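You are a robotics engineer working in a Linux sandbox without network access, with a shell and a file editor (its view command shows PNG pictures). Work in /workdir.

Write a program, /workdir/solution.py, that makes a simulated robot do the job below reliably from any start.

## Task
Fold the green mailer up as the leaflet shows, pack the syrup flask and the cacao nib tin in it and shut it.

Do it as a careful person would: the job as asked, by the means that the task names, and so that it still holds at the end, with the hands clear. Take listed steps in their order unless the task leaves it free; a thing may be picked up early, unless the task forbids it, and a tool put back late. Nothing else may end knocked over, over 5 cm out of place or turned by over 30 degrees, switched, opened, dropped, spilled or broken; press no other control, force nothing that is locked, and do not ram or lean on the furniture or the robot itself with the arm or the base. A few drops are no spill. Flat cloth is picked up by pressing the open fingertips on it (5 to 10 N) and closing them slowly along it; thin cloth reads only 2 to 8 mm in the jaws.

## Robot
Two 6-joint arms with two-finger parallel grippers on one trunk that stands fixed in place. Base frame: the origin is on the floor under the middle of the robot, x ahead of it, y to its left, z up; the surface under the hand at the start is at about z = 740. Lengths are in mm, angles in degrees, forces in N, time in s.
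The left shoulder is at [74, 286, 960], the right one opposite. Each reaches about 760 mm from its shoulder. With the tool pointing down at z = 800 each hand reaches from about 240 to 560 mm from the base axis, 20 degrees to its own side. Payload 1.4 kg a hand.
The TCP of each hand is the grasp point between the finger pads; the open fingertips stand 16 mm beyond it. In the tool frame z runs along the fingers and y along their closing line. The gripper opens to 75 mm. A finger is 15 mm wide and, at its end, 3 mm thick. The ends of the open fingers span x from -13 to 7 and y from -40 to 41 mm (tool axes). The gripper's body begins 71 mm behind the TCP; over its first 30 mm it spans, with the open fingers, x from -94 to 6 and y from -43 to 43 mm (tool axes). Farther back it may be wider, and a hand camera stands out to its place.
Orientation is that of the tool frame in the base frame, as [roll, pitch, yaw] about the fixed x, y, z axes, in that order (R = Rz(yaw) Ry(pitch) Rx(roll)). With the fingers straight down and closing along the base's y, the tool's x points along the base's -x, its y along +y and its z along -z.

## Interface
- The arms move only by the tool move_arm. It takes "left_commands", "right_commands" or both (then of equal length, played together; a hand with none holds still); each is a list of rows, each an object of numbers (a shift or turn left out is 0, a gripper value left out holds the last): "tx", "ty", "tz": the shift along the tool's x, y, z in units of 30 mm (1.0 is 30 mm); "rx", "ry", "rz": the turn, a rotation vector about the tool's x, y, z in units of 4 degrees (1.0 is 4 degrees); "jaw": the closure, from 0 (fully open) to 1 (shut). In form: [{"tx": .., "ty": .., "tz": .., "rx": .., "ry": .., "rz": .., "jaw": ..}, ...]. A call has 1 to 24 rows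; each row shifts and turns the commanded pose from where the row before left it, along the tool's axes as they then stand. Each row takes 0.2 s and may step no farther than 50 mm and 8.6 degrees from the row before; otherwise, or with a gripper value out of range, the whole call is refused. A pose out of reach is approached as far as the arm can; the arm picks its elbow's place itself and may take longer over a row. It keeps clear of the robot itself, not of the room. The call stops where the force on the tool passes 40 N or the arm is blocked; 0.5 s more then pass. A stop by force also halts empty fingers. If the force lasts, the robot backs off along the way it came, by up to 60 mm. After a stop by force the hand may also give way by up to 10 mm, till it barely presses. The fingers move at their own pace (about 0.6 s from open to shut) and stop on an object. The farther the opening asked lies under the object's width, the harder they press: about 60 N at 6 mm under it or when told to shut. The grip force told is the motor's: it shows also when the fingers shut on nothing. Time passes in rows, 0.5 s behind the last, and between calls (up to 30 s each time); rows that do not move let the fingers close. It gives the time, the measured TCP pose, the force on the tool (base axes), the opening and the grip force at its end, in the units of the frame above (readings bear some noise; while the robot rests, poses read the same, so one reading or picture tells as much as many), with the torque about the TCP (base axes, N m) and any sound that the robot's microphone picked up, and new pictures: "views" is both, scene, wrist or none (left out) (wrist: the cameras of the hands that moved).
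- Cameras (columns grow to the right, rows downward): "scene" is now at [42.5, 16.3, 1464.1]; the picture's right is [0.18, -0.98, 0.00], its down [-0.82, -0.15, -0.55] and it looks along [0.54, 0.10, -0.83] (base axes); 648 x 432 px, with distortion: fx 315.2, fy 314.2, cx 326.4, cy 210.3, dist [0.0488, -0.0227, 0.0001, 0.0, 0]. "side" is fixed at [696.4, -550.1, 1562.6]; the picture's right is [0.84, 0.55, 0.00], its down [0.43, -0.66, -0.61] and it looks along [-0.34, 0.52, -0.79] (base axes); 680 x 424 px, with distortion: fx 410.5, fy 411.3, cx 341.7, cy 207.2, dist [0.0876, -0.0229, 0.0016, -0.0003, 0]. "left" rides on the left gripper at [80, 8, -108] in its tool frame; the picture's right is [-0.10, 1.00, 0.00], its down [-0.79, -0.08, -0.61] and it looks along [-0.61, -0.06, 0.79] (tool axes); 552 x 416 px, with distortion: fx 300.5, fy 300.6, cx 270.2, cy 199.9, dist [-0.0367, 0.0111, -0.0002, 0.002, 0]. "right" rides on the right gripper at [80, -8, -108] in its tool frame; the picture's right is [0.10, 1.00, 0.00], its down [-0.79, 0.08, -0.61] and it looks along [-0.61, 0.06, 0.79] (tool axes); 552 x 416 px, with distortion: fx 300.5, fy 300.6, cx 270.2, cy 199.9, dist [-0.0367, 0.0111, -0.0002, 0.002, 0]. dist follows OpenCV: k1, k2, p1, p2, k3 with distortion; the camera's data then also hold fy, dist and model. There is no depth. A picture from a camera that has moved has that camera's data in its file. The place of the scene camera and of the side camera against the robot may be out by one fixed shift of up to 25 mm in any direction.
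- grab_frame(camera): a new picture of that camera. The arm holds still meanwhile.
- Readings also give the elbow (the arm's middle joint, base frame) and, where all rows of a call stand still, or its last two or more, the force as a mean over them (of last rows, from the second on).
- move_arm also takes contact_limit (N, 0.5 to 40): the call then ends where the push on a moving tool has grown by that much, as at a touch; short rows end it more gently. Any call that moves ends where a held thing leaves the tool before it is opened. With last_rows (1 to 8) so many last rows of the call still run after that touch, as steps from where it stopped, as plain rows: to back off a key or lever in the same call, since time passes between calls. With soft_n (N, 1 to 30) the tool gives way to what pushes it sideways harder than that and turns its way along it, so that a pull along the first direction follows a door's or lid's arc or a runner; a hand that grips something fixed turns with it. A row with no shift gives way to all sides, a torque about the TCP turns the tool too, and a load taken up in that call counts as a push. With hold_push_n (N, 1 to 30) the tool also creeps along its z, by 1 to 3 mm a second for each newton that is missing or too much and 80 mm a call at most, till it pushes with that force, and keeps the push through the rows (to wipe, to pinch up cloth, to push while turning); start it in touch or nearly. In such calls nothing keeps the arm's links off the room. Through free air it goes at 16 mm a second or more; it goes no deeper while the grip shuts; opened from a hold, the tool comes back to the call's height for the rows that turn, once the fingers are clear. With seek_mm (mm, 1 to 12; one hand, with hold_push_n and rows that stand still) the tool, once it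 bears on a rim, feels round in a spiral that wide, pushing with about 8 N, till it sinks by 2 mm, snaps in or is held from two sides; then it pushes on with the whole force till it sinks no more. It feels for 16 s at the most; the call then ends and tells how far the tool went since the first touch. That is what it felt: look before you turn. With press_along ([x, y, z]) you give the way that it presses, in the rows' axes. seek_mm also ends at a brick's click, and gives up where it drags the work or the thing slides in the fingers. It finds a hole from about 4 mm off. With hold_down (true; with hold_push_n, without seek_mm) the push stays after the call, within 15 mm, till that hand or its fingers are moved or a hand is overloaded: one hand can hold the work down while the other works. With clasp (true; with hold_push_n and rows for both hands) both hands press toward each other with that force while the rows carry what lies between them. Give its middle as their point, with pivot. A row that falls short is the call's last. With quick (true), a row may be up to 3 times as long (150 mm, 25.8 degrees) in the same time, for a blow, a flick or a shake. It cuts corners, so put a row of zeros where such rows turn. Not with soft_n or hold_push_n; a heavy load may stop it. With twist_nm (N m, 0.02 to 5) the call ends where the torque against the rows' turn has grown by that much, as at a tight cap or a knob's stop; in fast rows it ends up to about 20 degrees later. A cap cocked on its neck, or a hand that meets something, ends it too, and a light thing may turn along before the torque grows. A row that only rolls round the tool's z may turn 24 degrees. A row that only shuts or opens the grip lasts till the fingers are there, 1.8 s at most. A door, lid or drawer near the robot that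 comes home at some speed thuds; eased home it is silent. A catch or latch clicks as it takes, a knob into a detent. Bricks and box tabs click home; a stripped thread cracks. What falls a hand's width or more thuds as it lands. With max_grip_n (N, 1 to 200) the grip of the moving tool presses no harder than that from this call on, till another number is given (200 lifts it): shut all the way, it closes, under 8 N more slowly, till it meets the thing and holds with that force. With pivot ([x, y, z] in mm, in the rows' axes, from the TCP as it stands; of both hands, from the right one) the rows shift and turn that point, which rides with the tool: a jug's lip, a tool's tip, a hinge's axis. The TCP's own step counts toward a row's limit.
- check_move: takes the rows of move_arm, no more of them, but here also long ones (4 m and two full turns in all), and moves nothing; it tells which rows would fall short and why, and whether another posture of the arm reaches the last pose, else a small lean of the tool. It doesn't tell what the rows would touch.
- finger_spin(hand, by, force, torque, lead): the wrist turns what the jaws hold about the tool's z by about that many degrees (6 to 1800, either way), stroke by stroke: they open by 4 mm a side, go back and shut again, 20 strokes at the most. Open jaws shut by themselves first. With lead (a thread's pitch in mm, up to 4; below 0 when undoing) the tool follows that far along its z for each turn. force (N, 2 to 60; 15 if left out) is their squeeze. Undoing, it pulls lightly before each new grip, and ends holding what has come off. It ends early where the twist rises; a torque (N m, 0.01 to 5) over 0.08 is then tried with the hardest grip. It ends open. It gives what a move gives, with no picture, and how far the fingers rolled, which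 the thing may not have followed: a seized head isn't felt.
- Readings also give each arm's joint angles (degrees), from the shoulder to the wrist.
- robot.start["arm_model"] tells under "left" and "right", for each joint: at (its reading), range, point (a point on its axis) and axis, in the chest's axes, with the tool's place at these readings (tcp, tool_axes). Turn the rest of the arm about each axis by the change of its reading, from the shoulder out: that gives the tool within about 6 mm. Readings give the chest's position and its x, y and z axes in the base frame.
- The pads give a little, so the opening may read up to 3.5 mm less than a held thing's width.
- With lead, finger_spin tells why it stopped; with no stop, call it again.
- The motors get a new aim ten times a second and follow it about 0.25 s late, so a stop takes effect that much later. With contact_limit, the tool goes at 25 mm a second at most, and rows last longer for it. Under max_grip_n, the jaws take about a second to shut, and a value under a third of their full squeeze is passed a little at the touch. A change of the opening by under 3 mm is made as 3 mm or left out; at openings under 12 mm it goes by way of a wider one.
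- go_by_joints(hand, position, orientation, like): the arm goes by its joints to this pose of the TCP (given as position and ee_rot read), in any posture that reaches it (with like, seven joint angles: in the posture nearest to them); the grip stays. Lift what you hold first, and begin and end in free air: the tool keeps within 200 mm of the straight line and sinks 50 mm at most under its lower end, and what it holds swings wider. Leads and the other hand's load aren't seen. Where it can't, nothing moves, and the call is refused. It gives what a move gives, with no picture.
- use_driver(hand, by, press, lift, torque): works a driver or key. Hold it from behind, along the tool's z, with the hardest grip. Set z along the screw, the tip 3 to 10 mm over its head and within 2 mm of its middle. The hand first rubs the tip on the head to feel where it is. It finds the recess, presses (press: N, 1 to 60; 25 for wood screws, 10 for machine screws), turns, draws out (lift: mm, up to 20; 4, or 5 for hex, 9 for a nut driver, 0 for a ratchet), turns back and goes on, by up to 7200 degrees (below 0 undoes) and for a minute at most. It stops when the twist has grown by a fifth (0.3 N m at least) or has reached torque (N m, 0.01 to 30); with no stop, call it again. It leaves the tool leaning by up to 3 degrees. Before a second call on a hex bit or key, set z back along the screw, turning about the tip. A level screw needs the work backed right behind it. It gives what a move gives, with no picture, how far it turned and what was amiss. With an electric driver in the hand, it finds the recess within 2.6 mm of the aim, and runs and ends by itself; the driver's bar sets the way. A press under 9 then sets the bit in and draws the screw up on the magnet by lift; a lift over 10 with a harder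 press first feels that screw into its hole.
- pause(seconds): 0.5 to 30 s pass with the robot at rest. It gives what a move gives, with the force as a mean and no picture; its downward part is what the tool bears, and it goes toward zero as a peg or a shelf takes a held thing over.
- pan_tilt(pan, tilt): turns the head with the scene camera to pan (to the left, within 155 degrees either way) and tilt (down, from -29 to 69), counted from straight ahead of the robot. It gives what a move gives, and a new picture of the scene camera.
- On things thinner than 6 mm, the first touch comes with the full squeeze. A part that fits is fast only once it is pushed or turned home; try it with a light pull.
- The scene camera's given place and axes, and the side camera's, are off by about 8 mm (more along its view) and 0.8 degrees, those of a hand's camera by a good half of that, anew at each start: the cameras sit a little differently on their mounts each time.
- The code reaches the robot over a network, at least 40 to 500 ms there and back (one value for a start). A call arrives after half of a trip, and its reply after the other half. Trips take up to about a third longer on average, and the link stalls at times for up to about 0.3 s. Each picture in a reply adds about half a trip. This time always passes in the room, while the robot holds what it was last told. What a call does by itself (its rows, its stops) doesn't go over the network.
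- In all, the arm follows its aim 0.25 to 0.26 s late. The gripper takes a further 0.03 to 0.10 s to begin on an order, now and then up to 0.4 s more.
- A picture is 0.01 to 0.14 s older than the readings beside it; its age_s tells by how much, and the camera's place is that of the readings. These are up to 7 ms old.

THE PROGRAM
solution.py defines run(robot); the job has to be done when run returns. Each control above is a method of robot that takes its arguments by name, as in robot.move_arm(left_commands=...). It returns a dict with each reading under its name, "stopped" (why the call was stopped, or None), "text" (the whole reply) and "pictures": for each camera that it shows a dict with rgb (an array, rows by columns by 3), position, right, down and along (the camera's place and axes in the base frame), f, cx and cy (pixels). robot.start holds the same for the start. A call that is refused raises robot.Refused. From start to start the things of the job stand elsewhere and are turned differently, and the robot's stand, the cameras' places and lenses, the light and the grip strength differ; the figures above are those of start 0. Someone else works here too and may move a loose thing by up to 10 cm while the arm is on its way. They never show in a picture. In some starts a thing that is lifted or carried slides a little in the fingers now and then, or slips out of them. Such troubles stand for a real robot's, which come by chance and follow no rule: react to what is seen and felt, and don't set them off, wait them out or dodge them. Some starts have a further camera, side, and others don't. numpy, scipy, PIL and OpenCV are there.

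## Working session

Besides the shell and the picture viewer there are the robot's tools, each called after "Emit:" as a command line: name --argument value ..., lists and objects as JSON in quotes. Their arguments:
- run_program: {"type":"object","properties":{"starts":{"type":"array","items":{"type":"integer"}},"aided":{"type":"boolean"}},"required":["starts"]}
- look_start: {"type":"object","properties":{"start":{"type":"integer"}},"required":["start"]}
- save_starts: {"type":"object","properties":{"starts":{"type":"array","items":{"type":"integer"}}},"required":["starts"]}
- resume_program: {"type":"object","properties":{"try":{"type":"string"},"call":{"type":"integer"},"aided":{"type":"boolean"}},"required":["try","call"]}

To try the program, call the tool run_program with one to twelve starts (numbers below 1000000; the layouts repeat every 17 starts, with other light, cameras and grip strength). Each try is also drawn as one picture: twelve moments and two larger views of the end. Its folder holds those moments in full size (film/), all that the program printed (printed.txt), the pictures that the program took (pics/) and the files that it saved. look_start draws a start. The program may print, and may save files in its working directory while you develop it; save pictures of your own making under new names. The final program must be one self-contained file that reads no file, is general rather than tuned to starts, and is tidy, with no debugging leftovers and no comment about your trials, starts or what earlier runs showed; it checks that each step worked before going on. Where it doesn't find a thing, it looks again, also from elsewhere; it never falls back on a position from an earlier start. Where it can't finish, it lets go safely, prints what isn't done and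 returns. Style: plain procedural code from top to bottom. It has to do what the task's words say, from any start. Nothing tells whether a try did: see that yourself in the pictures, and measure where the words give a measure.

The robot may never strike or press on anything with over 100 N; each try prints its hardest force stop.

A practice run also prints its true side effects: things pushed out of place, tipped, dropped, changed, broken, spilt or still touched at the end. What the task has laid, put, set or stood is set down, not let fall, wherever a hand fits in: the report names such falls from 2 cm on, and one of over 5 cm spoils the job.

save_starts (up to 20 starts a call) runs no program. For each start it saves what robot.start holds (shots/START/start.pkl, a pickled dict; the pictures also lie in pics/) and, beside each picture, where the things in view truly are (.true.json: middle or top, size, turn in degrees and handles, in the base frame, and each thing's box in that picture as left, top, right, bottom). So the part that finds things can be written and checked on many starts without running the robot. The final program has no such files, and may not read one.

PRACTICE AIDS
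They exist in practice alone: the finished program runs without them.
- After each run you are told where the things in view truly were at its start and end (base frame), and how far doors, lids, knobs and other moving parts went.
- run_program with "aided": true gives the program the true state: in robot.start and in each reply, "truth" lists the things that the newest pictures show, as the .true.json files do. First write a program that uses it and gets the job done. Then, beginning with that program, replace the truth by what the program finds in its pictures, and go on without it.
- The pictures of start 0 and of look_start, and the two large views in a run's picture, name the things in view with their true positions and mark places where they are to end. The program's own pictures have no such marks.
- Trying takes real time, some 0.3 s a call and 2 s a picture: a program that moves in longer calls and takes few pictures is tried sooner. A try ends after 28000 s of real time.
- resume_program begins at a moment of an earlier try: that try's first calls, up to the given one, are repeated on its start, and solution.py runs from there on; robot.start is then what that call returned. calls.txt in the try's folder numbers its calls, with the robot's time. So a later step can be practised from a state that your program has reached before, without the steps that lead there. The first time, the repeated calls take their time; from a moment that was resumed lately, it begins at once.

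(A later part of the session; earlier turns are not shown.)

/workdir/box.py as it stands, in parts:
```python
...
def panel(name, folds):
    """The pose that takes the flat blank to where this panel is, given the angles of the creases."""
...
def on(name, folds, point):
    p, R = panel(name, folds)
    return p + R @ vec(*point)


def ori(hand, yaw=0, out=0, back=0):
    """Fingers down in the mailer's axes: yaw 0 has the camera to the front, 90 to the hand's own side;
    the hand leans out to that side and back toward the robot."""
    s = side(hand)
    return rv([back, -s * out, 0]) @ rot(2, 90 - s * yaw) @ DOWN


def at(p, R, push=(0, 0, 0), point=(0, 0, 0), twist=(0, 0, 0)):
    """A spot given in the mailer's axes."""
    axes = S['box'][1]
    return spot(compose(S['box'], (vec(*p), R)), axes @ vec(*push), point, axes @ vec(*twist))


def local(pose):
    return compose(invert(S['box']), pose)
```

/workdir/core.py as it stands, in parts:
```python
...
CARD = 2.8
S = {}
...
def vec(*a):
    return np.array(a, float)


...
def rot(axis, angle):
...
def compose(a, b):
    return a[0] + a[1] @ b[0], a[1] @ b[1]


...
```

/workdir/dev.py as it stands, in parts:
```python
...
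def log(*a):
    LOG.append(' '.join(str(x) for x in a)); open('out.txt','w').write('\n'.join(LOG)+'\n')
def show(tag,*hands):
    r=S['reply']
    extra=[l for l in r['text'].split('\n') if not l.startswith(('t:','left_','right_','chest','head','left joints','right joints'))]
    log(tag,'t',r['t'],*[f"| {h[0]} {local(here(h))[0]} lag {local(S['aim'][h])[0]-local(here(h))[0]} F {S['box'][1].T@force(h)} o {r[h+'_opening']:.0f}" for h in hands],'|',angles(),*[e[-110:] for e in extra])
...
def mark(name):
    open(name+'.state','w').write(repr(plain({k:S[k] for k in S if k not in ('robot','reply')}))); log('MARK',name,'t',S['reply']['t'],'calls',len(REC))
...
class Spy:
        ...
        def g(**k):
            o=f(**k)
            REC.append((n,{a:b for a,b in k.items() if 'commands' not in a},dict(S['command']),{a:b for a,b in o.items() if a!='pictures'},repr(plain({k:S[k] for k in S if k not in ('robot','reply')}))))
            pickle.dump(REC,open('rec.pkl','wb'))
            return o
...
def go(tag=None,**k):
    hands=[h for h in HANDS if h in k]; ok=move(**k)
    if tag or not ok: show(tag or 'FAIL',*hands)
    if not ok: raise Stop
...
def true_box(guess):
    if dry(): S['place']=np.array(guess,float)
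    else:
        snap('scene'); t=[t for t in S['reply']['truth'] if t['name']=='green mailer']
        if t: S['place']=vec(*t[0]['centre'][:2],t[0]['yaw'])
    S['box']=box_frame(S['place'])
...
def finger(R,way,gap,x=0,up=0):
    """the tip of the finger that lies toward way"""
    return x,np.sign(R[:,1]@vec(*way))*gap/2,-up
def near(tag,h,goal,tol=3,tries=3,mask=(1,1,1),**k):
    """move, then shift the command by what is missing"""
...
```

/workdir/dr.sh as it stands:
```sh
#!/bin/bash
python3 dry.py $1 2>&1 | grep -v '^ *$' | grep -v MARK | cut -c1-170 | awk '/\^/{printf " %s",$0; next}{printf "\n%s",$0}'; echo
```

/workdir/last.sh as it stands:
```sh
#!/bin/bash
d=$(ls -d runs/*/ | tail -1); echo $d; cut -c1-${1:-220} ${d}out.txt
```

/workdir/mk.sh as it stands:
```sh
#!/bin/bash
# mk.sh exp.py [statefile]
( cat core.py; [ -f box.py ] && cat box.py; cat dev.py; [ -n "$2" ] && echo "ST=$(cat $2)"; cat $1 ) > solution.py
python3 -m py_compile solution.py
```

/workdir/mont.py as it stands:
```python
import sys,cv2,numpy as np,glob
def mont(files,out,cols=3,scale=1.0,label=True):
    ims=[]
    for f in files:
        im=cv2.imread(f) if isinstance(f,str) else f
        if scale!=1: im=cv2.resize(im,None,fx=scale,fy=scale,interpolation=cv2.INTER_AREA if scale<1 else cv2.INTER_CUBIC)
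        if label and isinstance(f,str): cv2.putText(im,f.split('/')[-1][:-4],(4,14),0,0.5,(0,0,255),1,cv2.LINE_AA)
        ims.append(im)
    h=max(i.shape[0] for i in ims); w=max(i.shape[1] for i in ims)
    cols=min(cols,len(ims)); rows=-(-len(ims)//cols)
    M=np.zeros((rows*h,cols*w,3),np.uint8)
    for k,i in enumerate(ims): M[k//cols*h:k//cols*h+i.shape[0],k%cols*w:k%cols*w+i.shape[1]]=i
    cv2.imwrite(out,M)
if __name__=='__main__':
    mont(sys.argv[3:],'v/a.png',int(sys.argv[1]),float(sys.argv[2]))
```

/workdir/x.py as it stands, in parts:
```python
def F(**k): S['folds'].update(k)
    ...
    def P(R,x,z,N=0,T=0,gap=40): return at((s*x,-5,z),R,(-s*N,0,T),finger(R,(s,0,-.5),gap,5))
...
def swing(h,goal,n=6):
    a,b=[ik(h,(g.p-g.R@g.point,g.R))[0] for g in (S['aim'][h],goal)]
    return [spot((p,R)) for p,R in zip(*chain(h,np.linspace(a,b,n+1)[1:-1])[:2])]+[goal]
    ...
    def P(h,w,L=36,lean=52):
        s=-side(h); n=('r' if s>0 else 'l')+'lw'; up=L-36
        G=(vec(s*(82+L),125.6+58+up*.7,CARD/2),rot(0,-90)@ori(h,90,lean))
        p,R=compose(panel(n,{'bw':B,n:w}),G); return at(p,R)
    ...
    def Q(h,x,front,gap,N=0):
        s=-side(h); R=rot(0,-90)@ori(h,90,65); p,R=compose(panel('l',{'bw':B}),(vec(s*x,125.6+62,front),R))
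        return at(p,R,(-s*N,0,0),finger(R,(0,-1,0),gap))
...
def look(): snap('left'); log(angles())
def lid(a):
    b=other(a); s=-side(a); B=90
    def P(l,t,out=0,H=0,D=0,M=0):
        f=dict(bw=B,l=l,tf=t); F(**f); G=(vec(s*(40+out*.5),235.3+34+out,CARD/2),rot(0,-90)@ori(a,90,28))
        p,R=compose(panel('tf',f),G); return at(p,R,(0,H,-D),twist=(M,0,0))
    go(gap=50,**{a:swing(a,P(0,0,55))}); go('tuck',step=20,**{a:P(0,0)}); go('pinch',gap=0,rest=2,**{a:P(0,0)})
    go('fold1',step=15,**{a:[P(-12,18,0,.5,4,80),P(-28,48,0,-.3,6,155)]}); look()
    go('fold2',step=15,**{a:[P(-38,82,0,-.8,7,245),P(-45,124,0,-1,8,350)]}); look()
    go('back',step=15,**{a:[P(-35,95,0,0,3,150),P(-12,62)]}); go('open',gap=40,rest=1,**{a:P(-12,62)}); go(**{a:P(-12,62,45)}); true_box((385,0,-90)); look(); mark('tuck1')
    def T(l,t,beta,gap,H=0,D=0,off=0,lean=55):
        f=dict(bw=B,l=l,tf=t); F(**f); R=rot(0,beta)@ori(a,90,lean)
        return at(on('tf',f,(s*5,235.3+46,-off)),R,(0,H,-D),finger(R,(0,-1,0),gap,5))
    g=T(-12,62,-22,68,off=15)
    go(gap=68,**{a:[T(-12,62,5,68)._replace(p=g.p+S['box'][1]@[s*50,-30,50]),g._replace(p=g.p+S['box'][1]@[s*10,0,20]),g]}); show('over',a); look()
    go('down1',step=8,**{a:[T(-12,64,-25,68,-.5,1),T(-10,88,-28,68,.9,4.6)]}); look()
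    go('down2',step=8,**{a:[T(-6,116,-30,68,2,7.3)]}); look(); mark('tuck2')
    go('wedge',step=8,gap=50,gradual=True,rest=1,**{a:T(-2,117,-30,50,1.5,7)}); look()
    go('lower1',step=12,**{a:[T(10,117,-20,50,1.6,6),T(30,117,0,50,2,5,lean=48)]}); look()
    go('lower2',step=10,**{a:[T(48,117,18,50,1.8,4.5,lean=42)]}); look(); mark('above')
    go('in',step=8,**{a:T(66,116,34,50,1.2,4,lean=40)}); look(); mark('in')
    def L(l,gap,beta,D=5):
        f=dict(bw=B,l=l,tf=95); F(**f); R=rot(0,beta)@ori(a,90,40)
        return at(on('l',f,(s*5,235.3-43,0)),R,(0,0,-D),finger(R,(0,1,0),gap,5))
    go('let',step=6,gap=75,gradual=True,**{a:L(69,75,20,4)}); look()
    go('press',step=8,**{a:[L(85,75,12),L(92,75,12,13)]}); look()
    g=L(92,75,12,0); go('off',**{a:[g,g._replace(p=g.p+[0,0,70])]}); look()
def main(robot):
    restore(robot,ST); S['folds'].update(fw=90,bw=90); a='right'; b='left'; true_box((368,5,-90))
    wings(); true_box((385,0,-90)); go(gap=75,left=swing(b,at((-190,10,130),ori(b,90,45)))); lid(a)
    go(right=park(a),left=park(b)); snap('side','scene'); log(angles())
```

View /workdir/v/a.png

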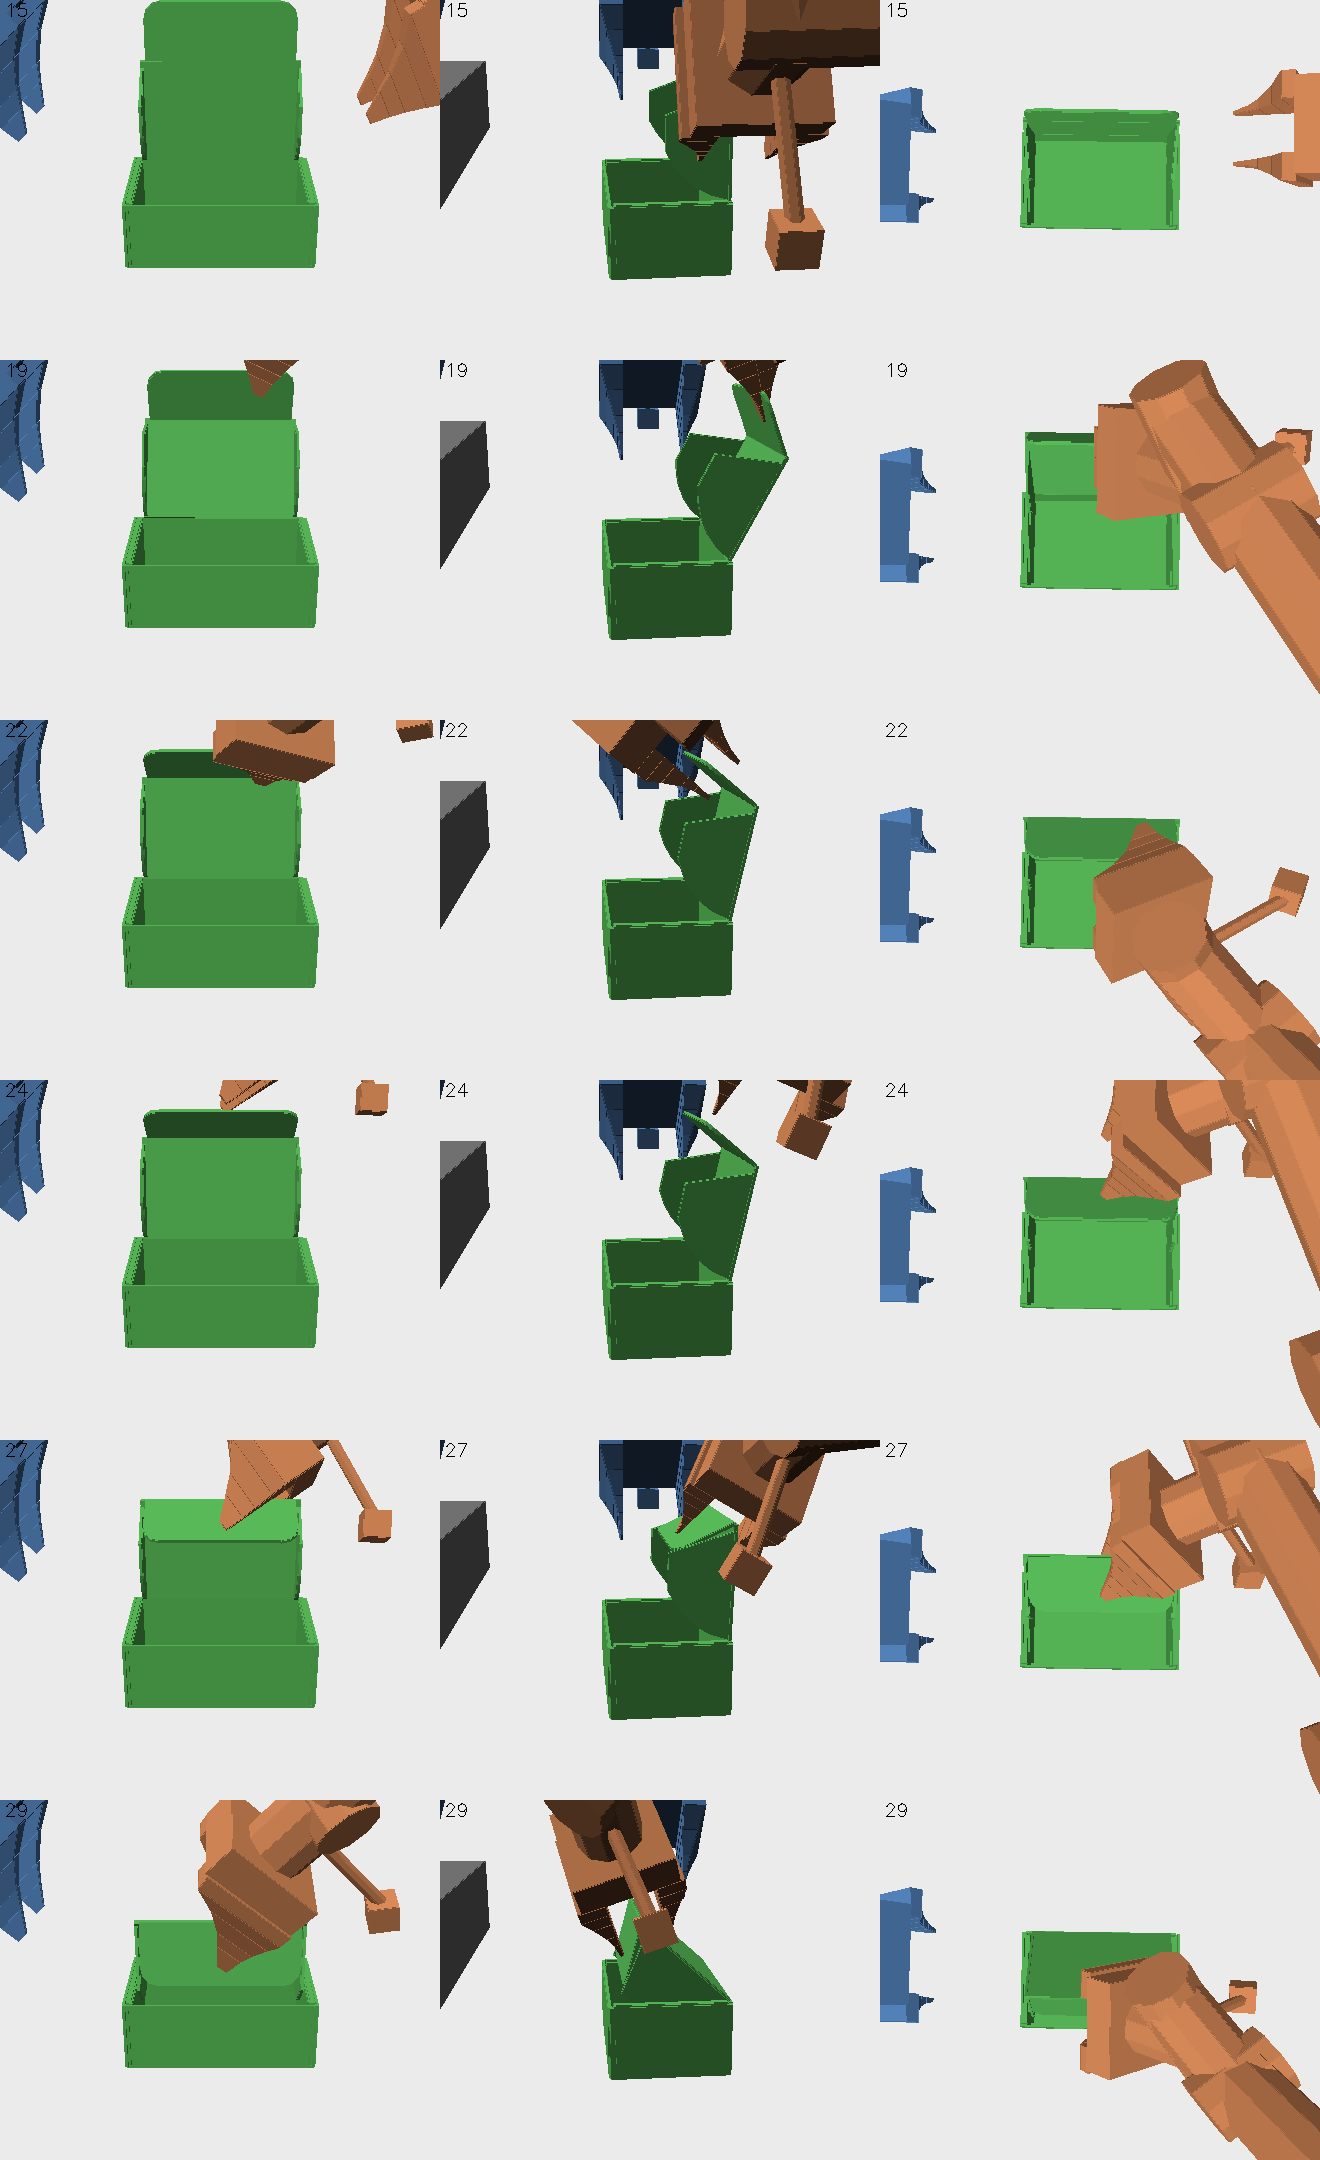

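Emit:
resume_program --try "runs/040_start1" --call 260 --aided true

```text
start 1: the program ran to its end; ended at 557 s after 54 calls; force stops 0; side effects: none; picture: runs/042_start1/film.png
truly, at the start (base frame, mm): green mailer middle [377.0, 31.0, 741.0], turned -87.0 degrees; syrup flask middle [363.0, 335.0, 751.0], turned 62.0 degrees; green mailer inside top [381.0, 31.0, 743.0], turned -87.0 degrees; cacao nib tin middle [369.0, -333.0, 750.0], turned 85.0 degrees; green mailer left outer wall middle [370.0, 159.0, 741.0], turned to -0.0 degrees (shut 90.0, open 0.0); green mailer left wall top middle [368.0, 197.0, 741.0], turned to 0.0 degrees (shut 90.0, open 0.0); green mailer right front ear middle [294.0, -89.0, 741.0], turned to -0.0 degrees (shut 90.0, open 0.0); green mailer left inner wall middle [366.0, 234.0, 741.0], turned to 0.0 degrees (shut 90.0, open 0.0); green mailer right outer wall middle [384.0, -97.0, 741.0], turned to -0.0 degrees (shut 90.0, open 0.0); green mailer right wall top middle [386.0, -134.0, 741.0], turned to 0.0 degrees (shut 90.0, open 0.0); green mailer left front ear middle [281.0, 141.0, 741.0], turned to -0.0 degrees (shut 90.0, open 0.0); green mailer right inner wall middle [388.0, -172.0, 741.0], turned to 0.0 degrees (shut 90.0, open 0.0); green mailer left back ear middle [460.0, 151.0, 741.0], turned to 0.0 degrees (shut 90.0, open 0.0); green mailer front wall middle [287.0, 26.0, 741.0], turned to 0.0 degrees (shut 90.0, open 0.0); green mailer right back ear middle [473.0, -79.0, 741.0], turned to 0.0 degrees (shut 90.0, open 0.0); green mailer back wall middle [468.0, 36.0, 741.0], turned to -0.0 degrees (shut 90.0, open 0.0)
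truly, at the end (base frame, mm): green mailer middle [248.0, 29.0, 741.0], turned -111.0 degrees; syrup flask middle [274.0, 19.0, 754.0], turned -111.0 degrees; green mailer inside top [252.0, 27.0, 743.0], turned -111.0 degrees; cacao nib tin middle [272.0, 16.0, 775.0], turned 69.0 degrees; green mailer left lid wing middle [284.0, 101.0, 848.0], turned to 92.7 degrees (shut 90.0, open 0.0); green mailer left wall top middle [280.0, 113.0, 810.0], turned to 91.4 degrees (shut 90.0, open 0.0); green mailer left outer wall middle [281.0, 116.0, 776.0], turned to 89.6 degrees (shut 90.0, open 0.0); green mailer left inner wall middle [278.0, 110.0, 776.0], turned to 88.0 degrees (shut 90.0, open 0.0); green mailer tuck flap middle [226.0, 37.0, 915.0], turned to 52.7 degrees (shut 90.0, open 0.0); green mailer right lid wing middle [227.0, -50.0, 848.0], turned to 92.6 degrees (shut 90.0, open 0.0); green mailer right wall top middle [216.0, -56.0, 810.0], turned to 91.9 degrees (shut 90.0, open 0.0); green mailer lid middle [277.0, 18.0, 860.0], turned to 25.0 degrees (shut 90.0, open 0.0); green mailer right outer wall middle [215.0, -59.0, 776.0], turned to 89.6 degrees (shut 90.0, open 0.0); green mailer right inner wall middle [217.0, -52.0, 776.0], turned to 87.5 degrees (shut 90.0, open 0.0); green mailer front wall middle [195.0, 49.0, 776.0], turned to 89.5 degrees (shut 90.0, open 0.0); green mailer right front ear middle [186.0, -44.0, 775.0], turned to 89.5 degrees (shut 90.0, open 0.0)
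truly, parts that move: green mailer left outer wall turns from 90 (shut) to 0 (open) degrees: -0 at the start, -0 to 89.6 on the way, 89.6 at the end; green mailer left wall top turns from 90 (shut) to 0 (open) degrees: 0 at the start, 0 to 91.6 on the way, 91.4 at the end; green mailer right front ear turns from 90 (shut) to 0 (open) degrees: -0 at the start, -0 to 89.5 on the way, 89.5 at the end; green mailer left inner wall turns from 90 (shut) to 0 (open) degrees: 0 at the start, 0 to 88 on the way, 88 at the end; green mailer right outer wall turns from 90 (shut) to 0 (open) degrees: -0 at the start, -0 to 89.7 on the way, 89.6 at the end; green mailer right wall top turns from 90 (shut) to 0 (open) degrees: 0 at the start, 0 to 92.1 on the way, 91.9 at the end; green mailer left front ear turns from 90 (shut) to 0 (open) degrees: -0 at the start, -0 to 89.5 on the way, 89.5 at the end; green mailer right inner wall turns from 90 (shut) to 0 (open) degrees: 0 at the start, 0 to 87.5 on the way, 87.5 at the end
```

```bash
cd /workdir; cut -c1-200 runs/042_start1/out.txt | tail -36; ls runs/042_start1/pics | grep left.png | tail -14 | tr '\n' ' '; python3 - <<'E'
import glob,cv2,numpy as np
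from mont import mont
f=sorted(glob.glob('runs/042_start1/pics/*_left.png'))[-12:]
o=[]
for n in f:
    im=cv2.imread(n)[::-1,::-1][30:416,100:460].copy(); im=np.uint8(255*(im/255.)**.7); cv2.putText(im,n[-12:-9],(4,16),0,.6,(0,0,255)); o.append(im)
mont(o,'v/a.png',4)
E
```

```text
box(389,4,741,-89,t0) llw=93 rlw=93
MARK wings2 t 507.1 calls 17
tuck t 513.9 | r [ 43.4  56.4 216.2] lag [-3.4  0.1 -2. ] F [-1.5  3.5  0.9] o 50 | box(389,4,741,-89,t0)
pinch t 515.7 | r [ 42.6  55.5 215.6] lag [-2.6  1.  -1.4] F [0.7 0.1 1.6] o 2 | box(389,4,741,-89,t0) tf=2
fold1 t 517.3 | r [ 39.9 100.4 207.2] lag [ 0.1 -4.1 -7.9] F [0.9 2.6 7.4] o 2 | box(393,4,759,-89,t18) tf=40
box(393,4,759,-89,t18)
fold2 t 520.2 | r [ 35.2 106.3 169.8] lag [  4.8  -5.6 -15.2] F [-0.6  2.3  7.4] o 2 | box(397,4,770,-89,t30) l=5 tf=108
box(397,4,770,-89,t30)
back t 523.5 | r [ 43.2  53.6 198. ] lag [-3.2 -0.3  1.7] F [0.5 0.1 1.1] o 2 | box(387,5,751,-89,t9) tf=63
open t 524.8 | r [ 42.4  52.8 197.7] lag [-2.4  0.4  2. ] F [ 0.4  0.1 -0.5] o 40 | box(386,5,741,-89,t0) bw=89 tf=55
box(386,4,741,-90,t0) tf=51
MARK tuck1 t 526.0 calls 31
over t 530.4 | r [  6.3  55.  216.5] lag [-1.3 -0.4  3.4] F [-0.5  2.8  1.2] o 68 | box(386,4,741,-90,t0)
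box(386,4,741,-90,t0)
down1 t 532.8 | r [ 11.1  43.7 169.8] lag [ -6.1 -12.9  19.7] F [-0.2  2.6  1.9] o 68 | box(386,4,741,-90,t0) bw=91 l=8 lwt=91 riw=88 tf=53
box(386,4,741,-90,t0)
down2 t 534.9 | r [ 15.5  45.4 135.2] lag [-10.5 -21.1  30. ] F [-0.5 -0.9  1.4] o 68 | box(381,4,741,-91,t0) l=6
box(381,4,741,-91,t0)
MARK tuck2 t 534.9 calls 37
wedge t 536.8 | r [ 19.5  35.3 124.6] lag [-14.5 -17.2  37.4] F [ 0.2  2.1 -0.3] o 50 | box(369,3,741,-92,t0) l=5
box(369,3,741,-92,t0)
lower1 t 539.2 | r [ 18.1 -10.  112.8] lag [-13.1 -14.6  14.9] F [-1.6  3.7  0.4] o 50 | box(325,7,741,-106,t0) l=9
box(325,7,741,-106,t0)
lower2 t 541.3 | r [ 12.3 -27.4  95.4] lag [ -7.3 -10.9   4.4] F [0.  1.6 2. ] o 50 | box(308,14,741,-107,t0) l=26
box(308,14,741,-107,t0)
MARK above t 541.3 calls 43
in t 543.3 | r [  6.8 -28.1  78.4] lag [ -1.8 -15.4  -9.3] F [1.9 2.1 6.9] o 50 | box(307,14,741,-107,t0) l=50
box(307,14,741,-107,t0)
MARK in t 543.3 calls 45
let t 546.1 | r [ 3.5 -0.8 97.8] lag [ 1.5 -4.4 -2.1] F [0.1 1.4 3.2] o 74 | box(258,27,741,-110,t0) l=32
box(258,27,741,-110,t0)
press t 549.2 | r [17.9 -6.1 62.6] lag [-12.9  -4.1   7. ] F [-1.5  5.7  8.6] o 74 | box(248,28,741,-111,t0) l=25
box(248,28,741,-111,t0)
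off t 551.8 | r [  6.   -8.8 136.6] lag [-1.  -1.4  3. ] F [ 1.  -0.6 -0.1] o 75 | box(248,29,741,-111,t0)
box(248,29,741,-111,t0)
box(248,29,741,-111,t0)
339_left.png 341_left.png 346_left.png 348_left.png 350_left.png 352_left.png 354_left.png 356_left.png 358_left.png 360_left.png 362_left.png 364_left.png 366_left.png 
```

View /workdir/v/a.png

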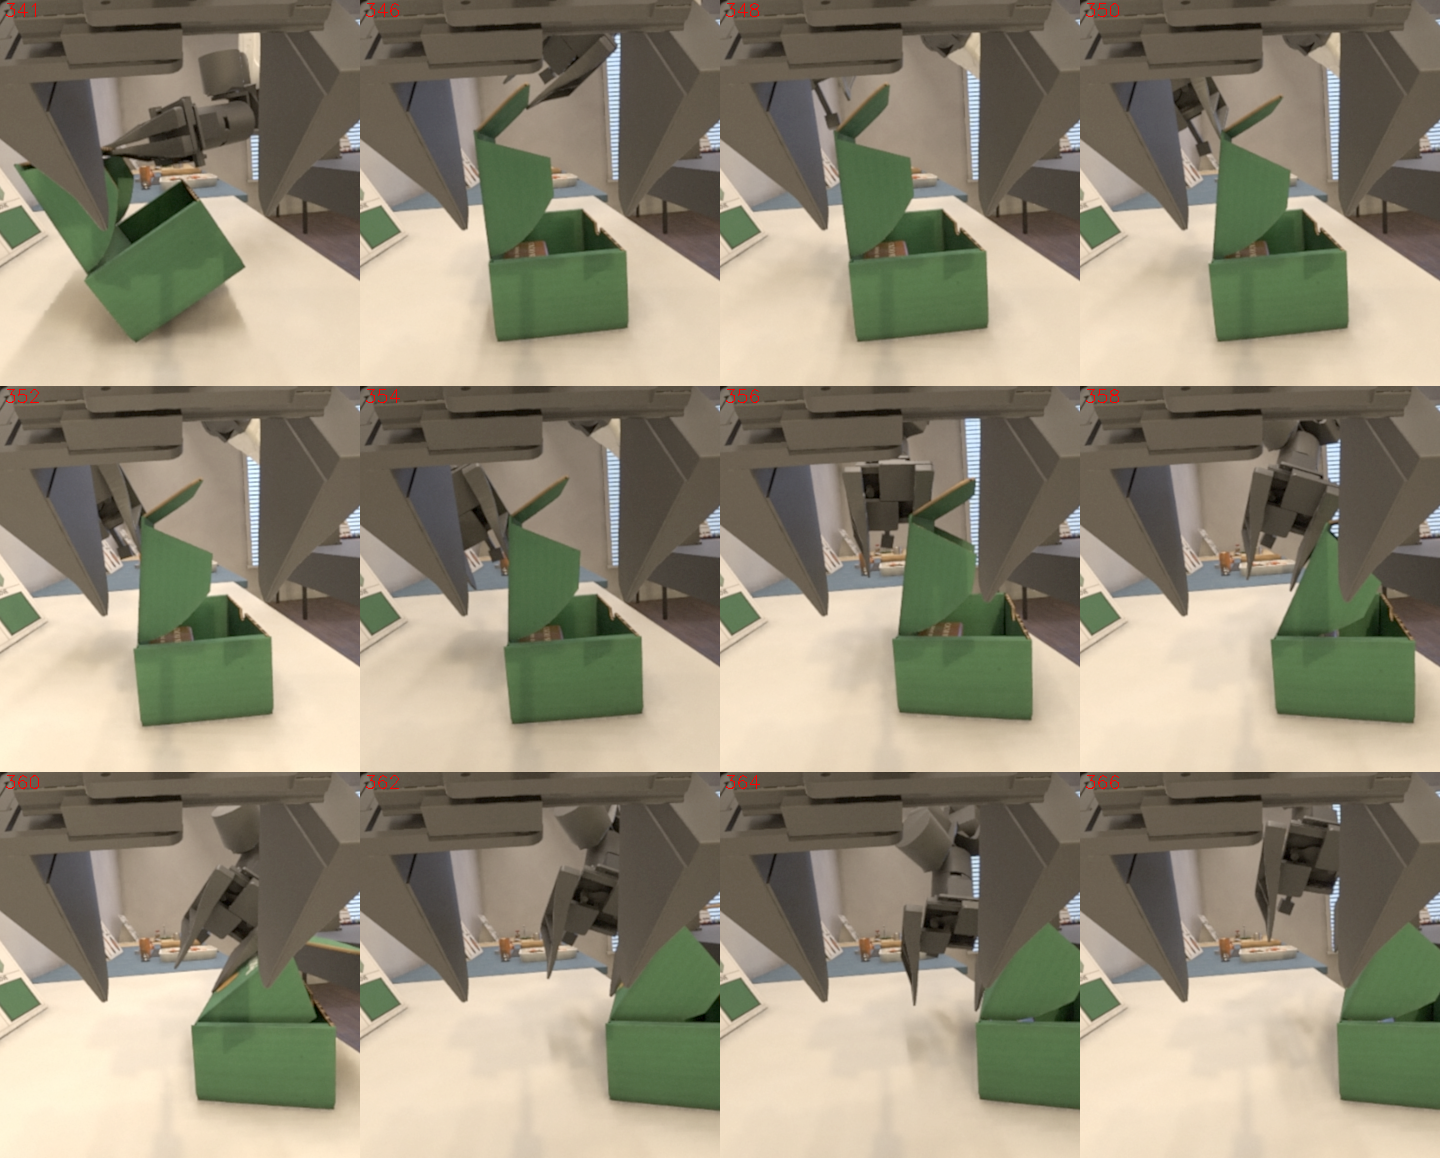

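```bash
cd /workdir; python3 - <<'E'
s=open('e20.py').read()
a=s.index("    def P(l,t,out=0,H=0"); b=s.index("    def T(l,t,beta")
s=s[:a]+'''    def P(tilt,t,out=0,H=0,D=0,M=0):
        f=dict(bw=B,l=tilt/10,tf=t); F(**f); G=(vec(s*(40+out*.5),235.3+34+out,CARD/2),rot(0,-90)@ori(a,90,28)); Q=rot(0,-tilt); e=vec(0,58,0)
        p,R=compose((e-Q@e,Q),compose(panel('tf',f),G)); return at(p,R,(0,H,-D),twist=(M,0,0))
    go(gap=50,**{a:swing(a,P(0,0,55))}); go('tuck',step=20,**{a:P(0,0)}); go('pinch',gap=0,rest=2,**{a:P(0,0)})
    go('fold',step=15,**{a:[P(12,20,0,.2,5,90),P(25,60,0,-.6,4.5,200),P(35,95,0,-.6,4.5,290),P(42,119,0,-1,4.5,350)]}); look()
    go('back',step=15,**{a:[P(32,95,0,-1,3,200),P(15,72,0,-.3,3,80),P(0,58,0,0,2)]}); go('open',gap=40,rest=1,**{a:P(0,58)}); go(**{a:P(0,58,45)}); true_box((385,0,-90)); look(); mark('tuck1')
'''+s[b:]
a=s.index("    g=T(-12,62,-22"); b=s.index("    go('lower1'")
s=s[:a]+'''    g=T(2,57,-20,68,off=15)
    go(gap=68,**{a:[T(2,57,10,68)._replace(p=g.p+S['box'][1]@[s*45,-25,35]),g._replace(p=g.p+S['box'][1]@[s*10,0,15]),g]}); show('over',a); look()
    go('down1',step=8,**{a:[T(2,60,-23,68,-.5,1),T(3,88,-26,68,1.3,4.4)]}); look()
    go('down2',step=8,**{a:[T(3,116,-28,68,2.4,7)]}); look(); mark('tuck2')
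    go('wedge',step=8,gap=50,gradual=True,rest=1,**{a:T(4,117,-27,50,1.8,7)}); look()
'''+s[b:]
s=s.replace("[T(10,117,-20,50,1.6,6),T(30","[T(12,117,-19,50,1.6,6),T(30")
open('e20.py','w').write(s)
E
cat steps.py e20.py > x.py; ./mk.sh x.py runs/040_start1/packed.state; ./dr.sh | tail -18
```

```text
16 t37 r 7 | ik 11 r [ 27  30  54  76  65 -59] 6
17 t39 r 4     ^ tuck
18 t40 r 3 | boxr -1.4 f+1.1 tf 0     ^ pinch
19 t44 r 14 | boxr -52.1 body tf 13     ^ fold
20 t46 r 10 | boxr -1.4 f+1.1 tf 9     ^ back
21 t48 r 2     ^ open
22 t49 r 2
23 t52 r 14     ^ over
24 t54 r 6 | boxr 9.5 f+1.1 tf 5     ^ down1
25 t56 r 3 | boxr 5.8 f+1.1 tf 2     ^ down2
26 t57 r 3 | boxr 5.3 f-1.1 l 2     ^ wedge
27 t59 r 5 | boxr 6.6 f-1.1 l 4     ^ lower1
28 t61 r 4 | boxr 7.4 f-1.1 l 3     ^ lower2
29 t62 r 4 | boxr 6.8 f-1.1 l 3     ^ in
30 t65 r 8 | boxr 11.1 f-1.1 l 7     ^ let
31 t67 r 9 | plate 34.0 f+1.4  r 8 | boxr 14.5 f-1.1 l 8     ^ press
32 t69 r 7 | boxr 14.5 f-1.1 l 0     ^ off
33 t73 lr 15
```

Emit:
resume_program --try "runs/040_start1" --call 260 --aided true

```text
start 1: the program ran to its end; ended at 556 s after 52 calls; force stops 0; side effects: none; picture: runs/043_start1/film.png
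truly, at the start (base frame, mm): green mailer middle [377.0, 31.0, 741.0], turned -87.0 degrees; syrup flask middle [363.0, 335.0, 751.0], turned 62.0 degrees; green mailer inside top [381.0, 31.0, 743.0], turned -87.0 degrees; cacao nib tin middle [369.0, -333.0, 750.0], turned 85.0 degrees; green mailer left outer wall middle [370.0, 159.0, 741.0], turned to -0.0 degrees (shut 90.0, open 0.0); green mailer left wall top middle [368.0, 197.0, 741.0], turned to 0.0 degrees (shut 90.0, open 0.0); green mailer right front ear middle [294.0, -89.0, 741.0], turned to -0.0 degrees (shut 90.0, open 0.0); green mailer left inner wall middle [366.0, 234.0, 741.0], turned to 0.0 degrees (shut 90.0, open 0.0); green mailer right outer wall middle [384.0, -97.0, 741.0], turned to -0.0 degrees (shut 90.0, open 0.0); green mailer right wall top middle [386.0, -134.0, 741.0], turned to 0.0 degrees (shut 90.0, open 0.0); green mailer left front ear middle [281.0, 141.0, 741.0], turned to -0.0 degrees (shut 90.0, open 0.0); green mailer right inner wall middle [388.0, -172.0, 741.0], turned to 0.0 degrees (shut 90.0, open 0.0); green mailer left back ear middle [460.0, 151.0, 741.0], turned to 0.0 degrees (shut 90.0, open 0.0); green mailer front wall middle [287.0, 26.0, 741.0], turned to 0.0 degrees (shut 90.0, open 0.0); green mailer right back ear middle [473.0, -79.0, 741.0], turned to 0.0 degrees (shut 90.0, open 0.0); green mailer back wall middle [468.0, 36.0, 741.0], turned to -0.0 degrees (shut 90.0, open 0.0)
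truly, at the end (base frame, mm): green mailer middle [375.0, -2.0, 741.0], turned -105.0 degrees; green mailer right lid wing middle [354.0, -80.0, 834.0], turned to 92.7 degrees (shut 90.0, open 0.0); green mailer right wall top middle [352.0, -89.0, 810.0], turned to 91.9 degrees (shut 90.0, open 0.0); green mailer right outer wall middle [351.0, -92.0, 776.0], turned to 89.6 degrees (shut 90.0, open 0.0); green mailer left lid wing middle [395.0, 76.0, 834.0], turned to 93.3 degrees (shut 90.0, open 0.0); green mailer right front ear middle [321.0, -81.0, 775.0], turned to 89.5 degrees (shut 90.0, open 0.0); green mailer left wall top middle [397.0, 85.0, 810.0], turned to 91.4 degrees (shut 90.0, open 0.0); green mailer right inner wall middle [353.0, -85.0, 776.0], turned to 87.5 degrees (shut 90.0, open 0.0); green mailer left outer wall middle [398.0, 89.0, 776.0], turned to 89.6 degrees (shut 90.0, open 0.0); green mailer left inner wall middle [396.0, 82.0, 776.0], turned to 88.0 degrees (shut 90.0, open 0.0); green mailer tuck flap middle [333.0, 9.0, 875.0], turned to 82.3 degrees (shut 90.0, open 0.0); green mailer lid middle [393.0, -7.0, 852.0], turned to 40.6 degrees (shut 90.0, open 0.0); green mailer front wall middle [320.0, 13.0, 776.0], turned to 89.4 degrees (shut 90.0, open 0.0); green mailer back wall middle [429.0, -16.0, 776.0], turned to 91.0 degrees (shut 90.0, open 0.0)
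truly, parts that move: green mailer left outer wall turns from 90 (shut) to 0 (open) degrees: -0 at the start, -0 to 89.6 on the way, 89.6 at the end; green mailer left wall top turns from 90 (shut) to 0 (open) degrees: 0 at the start, 0 to 91.6 on the way, 91.4 at the end; green mailer right front ear turns from 90 (shut) to 0 (open) degrees: -0 at the start, -0 to 89.5 on the way, 89.5 at the end; green mailer left inner wall turns from 90 (shut) to 0 (open) degrees: 0 at the start, 0 to 88 on the way, 88 at the end; green mailer right outer wall turns from 90 (shut) to 0 (open) degrees: -0 at the start, -0 to 89.6 on the way, 89.6 at the end; green mailer right wall top turns from 90 (shut) to 0 (open) degrees: 0 at the start, 0 to 92.1 on the way, 91.9 at the end; green mailer left front ear turns from 90 (shut) to 0 (open) degrees: -0 at the start, -0 to 89.5 on the way, 89.5 at the end; green mailer right inner wall turns from 90 (shut) to 0 (open) degrees: 0 at the start, 0 to 87.5 on the way, 87.5 at the end
```

```bash
cd /workdir; cat > obs.py <<'E'
import glob,cv2,sys,numpy as np
from mont import mont
d=sorted(glob.glob('runs/*/'))[-1]; f=sorted(glob.glob(d+'pics/*_%s.png'%sys.argv[1]))[-int(sys.argv[2]):]
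o=[]
for n in f:
    im=cv2.imread(n)[::-1,::-1][60:400,110:430].copy(); im=np.uint8(255*(im/255.)**.7); cv2.putText(im,n.split('/')[-1][:3],(4,16),0,.6,(0,0,255)); o.append(im)
mont(o,'v/a.png',4)
E
./last.sh 200 | tail -34 | grep -v '^box'; python3 obs.py left 12
```

```text
MARK wings2 t 507.4 calls 17
tuck t 514.1 | r [ 42.2  57.1 218.3] lag [-2.2 -0.6 -4.1] F [-2.6  4.1  1.7] o 50 | box(390,3,741,-89,t0)
pinch t 515.9 | r [ 42.8  54.5 214.2] lag [-2.8  2.  -0. ] F [-0.6 -0.2  0.4] o 2 | box(390,3,742,-89,t0) tf=2
fold t 519.7 | r [ 38.2 139.  150.6] lag [ 1.8 -1.3 -5.3] F [-0.2 -3.7  8.3] o 2 | box(410,4,777,-88,t39) l=3 llw=93 lwt=91 tf=118
back t 523.0 | r [ 41.1  30.  198.9] lag [-1.1 -2.3 -0.7] F [-0.3  1.7  2.6] o 2 | box(392,3,742,-89,t0) l=-2 tf=63
open t 524.1 | r [ 43.9  29.2 195.2] lag [-3.9 -1.5  3. ] F [ 0.1 -0.7 -0.1] o 40 | box(392,3,741,-89,t0) tf=62
MARK tuck1 t 525.3 calls 29
over t 529.9 | r [  7.6  24.5 222.6] lag [-2.6 -2.8 -4.7] F [ 0.6 -1.1 -0.5] o 68 | box(392,3,741,-89,t0)
down1 t 532.3 | r [  7.   14.6 176. ] lag [-2.  -9.9  4.7] F [ 1.  -0.7  3.6] o 68 | box(392,3,741,-89,t0) bw=91 l=10 riw=88 tf=93
down2 t 534.1 | r [  9.5  19.8 154.5] lag [ -4.5 -10.    4.5] F [ 0.3 -3.5  4.6] o 68 | box(392,3,741,-89,t0) l=6 tf=133
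MARK tuck2 t 534.1 calls 35
wedge t 535.7 | r [ 13.2  16.5 135.2] lag [-8.2 -7.8 22.2] F [-0.6  0.1  3.5] o 50 | box(392,3,741,-89,t0) bw=90 fw=91 l=4 tf=142
lower1 t 538.0 | r [ 15.9 -14.4 115.2] lag [-10.9 -10.2  12.5] F [-1.4  3.2  1. ] o 50 | box(384,-1,741,-101,t0) bw=91 l=18 tf=143
lower2 t 540.0 | r [ 14.1 -31.2  92.3] lag [-9.1 -7.1  7.6] F [-1.8  2.8  2.4] o 50 | box(382,-4,741,-105,t0) l=38 tf=140
MARK above t 540.0 calls 41
in t 542.0 | r [  9.5 -34.4  70. ] lag [-4.5 -9.1 -0.9] F [ 0.2 -0.1  2. ] o 50 | box(380,-4,741,-106,t0) l=56
MARK in t 542.0 calls 43
let t 544.9 | r [  8.7   9.8 102.5] lag [ -3.7 -15.1  -6.8] F [0.3 0.9 4.7] o 75 | box(376,-3,741,-105,t0) l=46 tf=118
press t 547.9 | r [ 0.3  6.2 86. ] lag [  4.7 -16.4 -16.5] F [ 0.9  0.3 15.3] o 75 | box(376,-3,741,-105,t0) fw=89 l=74 tf=112
off t 550.6 | r [ 10.  -10.4 135. ] lag [-5.   0.2  4.6] F [-1.   0.7 -0.5] o 75 | box(375,-2,741,-105,t0) l=41 tf=89
```

View /workdir/v/a.png

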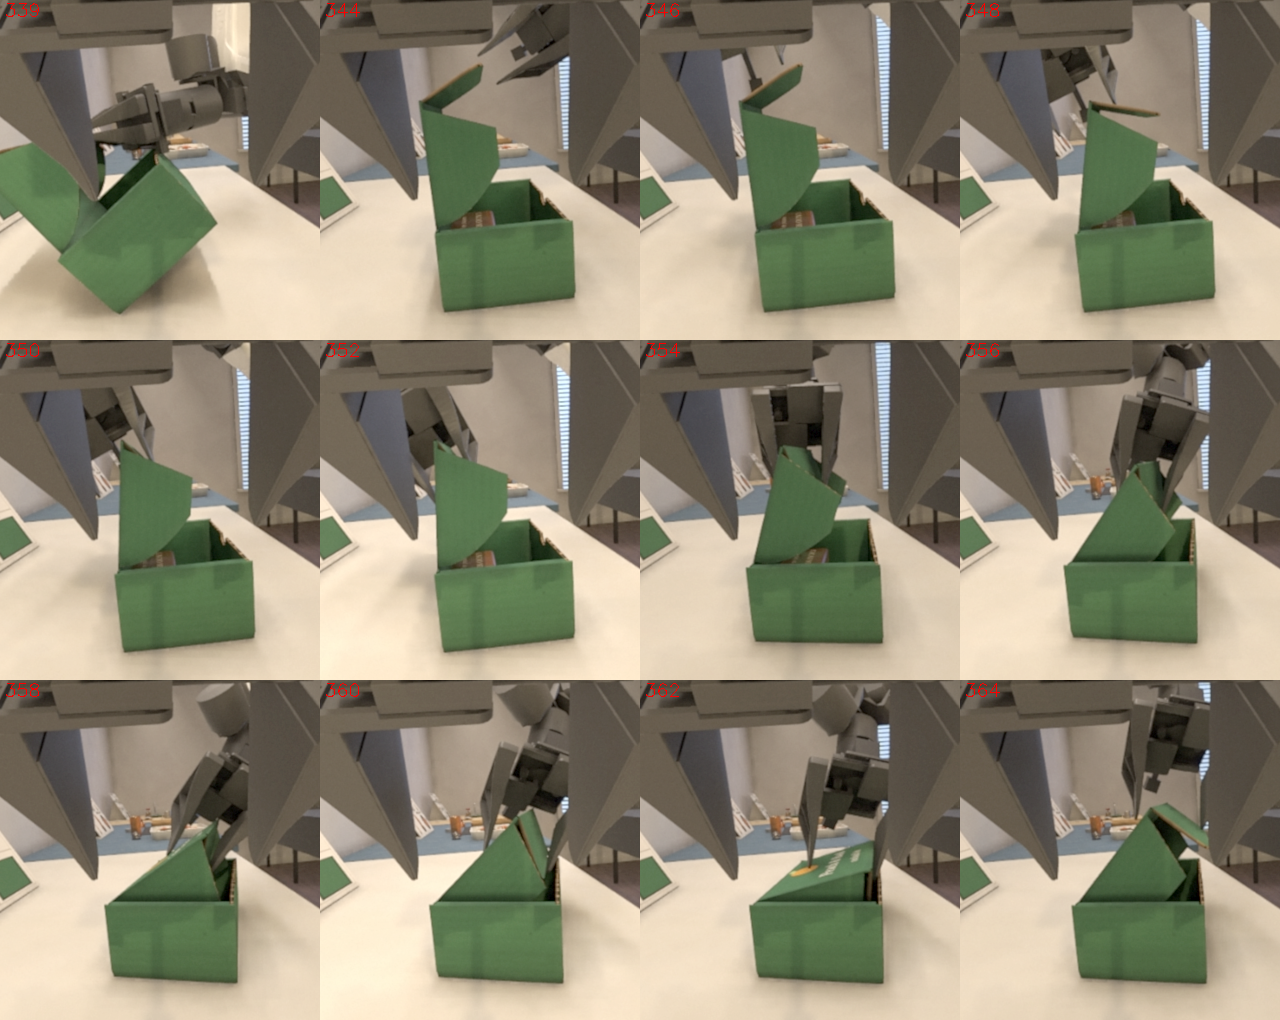

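```bash
cd /workdir; python3 - <<'E'
s=open('e20.py').read()
a=s.index("    def T(l,t,beta"); b=s.index("def main(")
s=s[:a]+'''    def T(l,t,beta,gap,H=0,D=0,off=0,lean=55,r=44):
        f=dict(bw=B,l=l,tf=t); F(**f); R=rot(0,beta)@ori(a,90,lean)
        return at(on('tf',f,(-s*3,235.3+r,-off)),R,(0,H,-D),finger(R,(0,-1,0),gap,5))
    g=T(0,60,-20,68,r=50); g=g._replace(p=g.p+[0,0,14])
    go(gap=68,**{a:[T(2,57,10,68)._replace(p=g.p+S['box'][1]@[s*45,-20,35]),g._replace(p=g.p+S['box'][1]@[s*10,0,15]),g]}); show('over',a); look()
    go('down1',step=8,**{a:[T(1,62,-22,68,-.3,.8,r=50),T(7,88,-24,68,.4,2.4)]}); look()
    near('down2',a,T(6,113,-26,68,1,3.5),step=8,mask=(0,0,1),tol=2.5); look(); mark('tuck2')
    near('wedge',a,T(7,115,-25,47,.6,3),step=8,gap=47,gradual=True,rest=1,mask=(0,0,1),tol=2.5); look()
    go('lower1',step=12,**{a:[T(15,116,-16,47,.8,3),T(32,116,1,47,.8,3,lean=48)]}); look()
    go('lower2',step=10,**{a:[T(48,116,16,47,.8,3,lean=42)]}); look(); mark('above')
    near('in',a,T(63,116,28,47,.5,3.3,lean=40),step=8,mask=(0,0,1),tol=2.5); look(); mark('in')
    g=S['aim'][a]; Rb=S['box'][1]; p0=local((g.p+g.R@(vec(*finger(Rb.T@g.R,(0,1,0),47,5))-g.point),g.R))[0]; log('rear',p0)
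    def L(gap,beta,dy,dz,D):
        R=rot(0,beta)@ori(a,90,42); return at(p0+[0,dy,dz],R,(0,0,-D),finger(R,(0,1,0),gap,5))
    F(l=70,tf=103); go('let',step=6,gap=66,gradual=True,**{a:[L(53,14,-1,-2,3.5),L(66,-8,-3,-7,3.5)]}); look()
    F(l=91,tf=90); go('press',step=8,**{a:[L(66,-12,-7,71-p0[2]+8,5),L(66,-12,-8,71-p0[2]-2,12)]}); look()
    go('off',**{a:[L(66,-12,-8,71-p0[2]+5,0),L(66,-5,-8,60,0)]}); look()
'''+s[b:]
open('e20.py','w').write(s)
E
cat steps.py e20.py > x.py; ./mk.sh x.py runs/040_start1/packed.state; ./dr.sh | tail -22
```

```text
16 t37 r 7 | ik 11 r [ 27  30  54  76  65 -59] 6
17 t39 r 4     ^ tuck
18 t40 r 3 | boxr -1.4 f+1.1 tf 0     ^ pinch
19 t44 r 14 | boxr -52.1 body tf 13     ^ fold
20 t46 r 10 | boxr -1.4 f+1.1 tf 9     ^ back
21 t48 r 2     ^ open
22 t49 r 2
23 t52 r 14     ^ over
24 t55 r 7 | boxr 9.3 f+1.1 tf 6     ^ down1
25 t56 r 3 | boxr 6.1 f+1.1 tf 2
    down2 t 56.0 r [ -3.8   6.1 161.3] bias [0. 0. 0.] F [ 0.  -1.   3.5] o68 | 
26 t57 r 2 | boxr 3.6 f-1.1 l 1
    wedge t 57.2 r [ -3.8   5.5 158.9] bias [0. 0. 0.] F [ 0.  -0.6  3. ] o47 | 
27 t59 r 5 | boxr 5.2 f-1.1 l 4     ^ lower1
28 t60 r 3 | boxr 5.8 f-1.1 l 2     ^ lower2
29 t62 r 4 | boxr 5.4 f-1.1 l 3
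    in t 62.0 r [ -5.4 -41.4  78.9] bias [0. 0. 0.] F [ 0.  -0.5  3.3] o47 | 
    rear [-3.  -1.9 98.4]
30 t65 r 11 | boxr 11.1 f-1.1 l 10     ^ let
31 t67 r 6 | boxr 10.9 f-1.1 l 5     ^ press
32 t69 r 6 | boxr 13.2 f-1.1 l 0     ^ off
33 t73 lr 15
```

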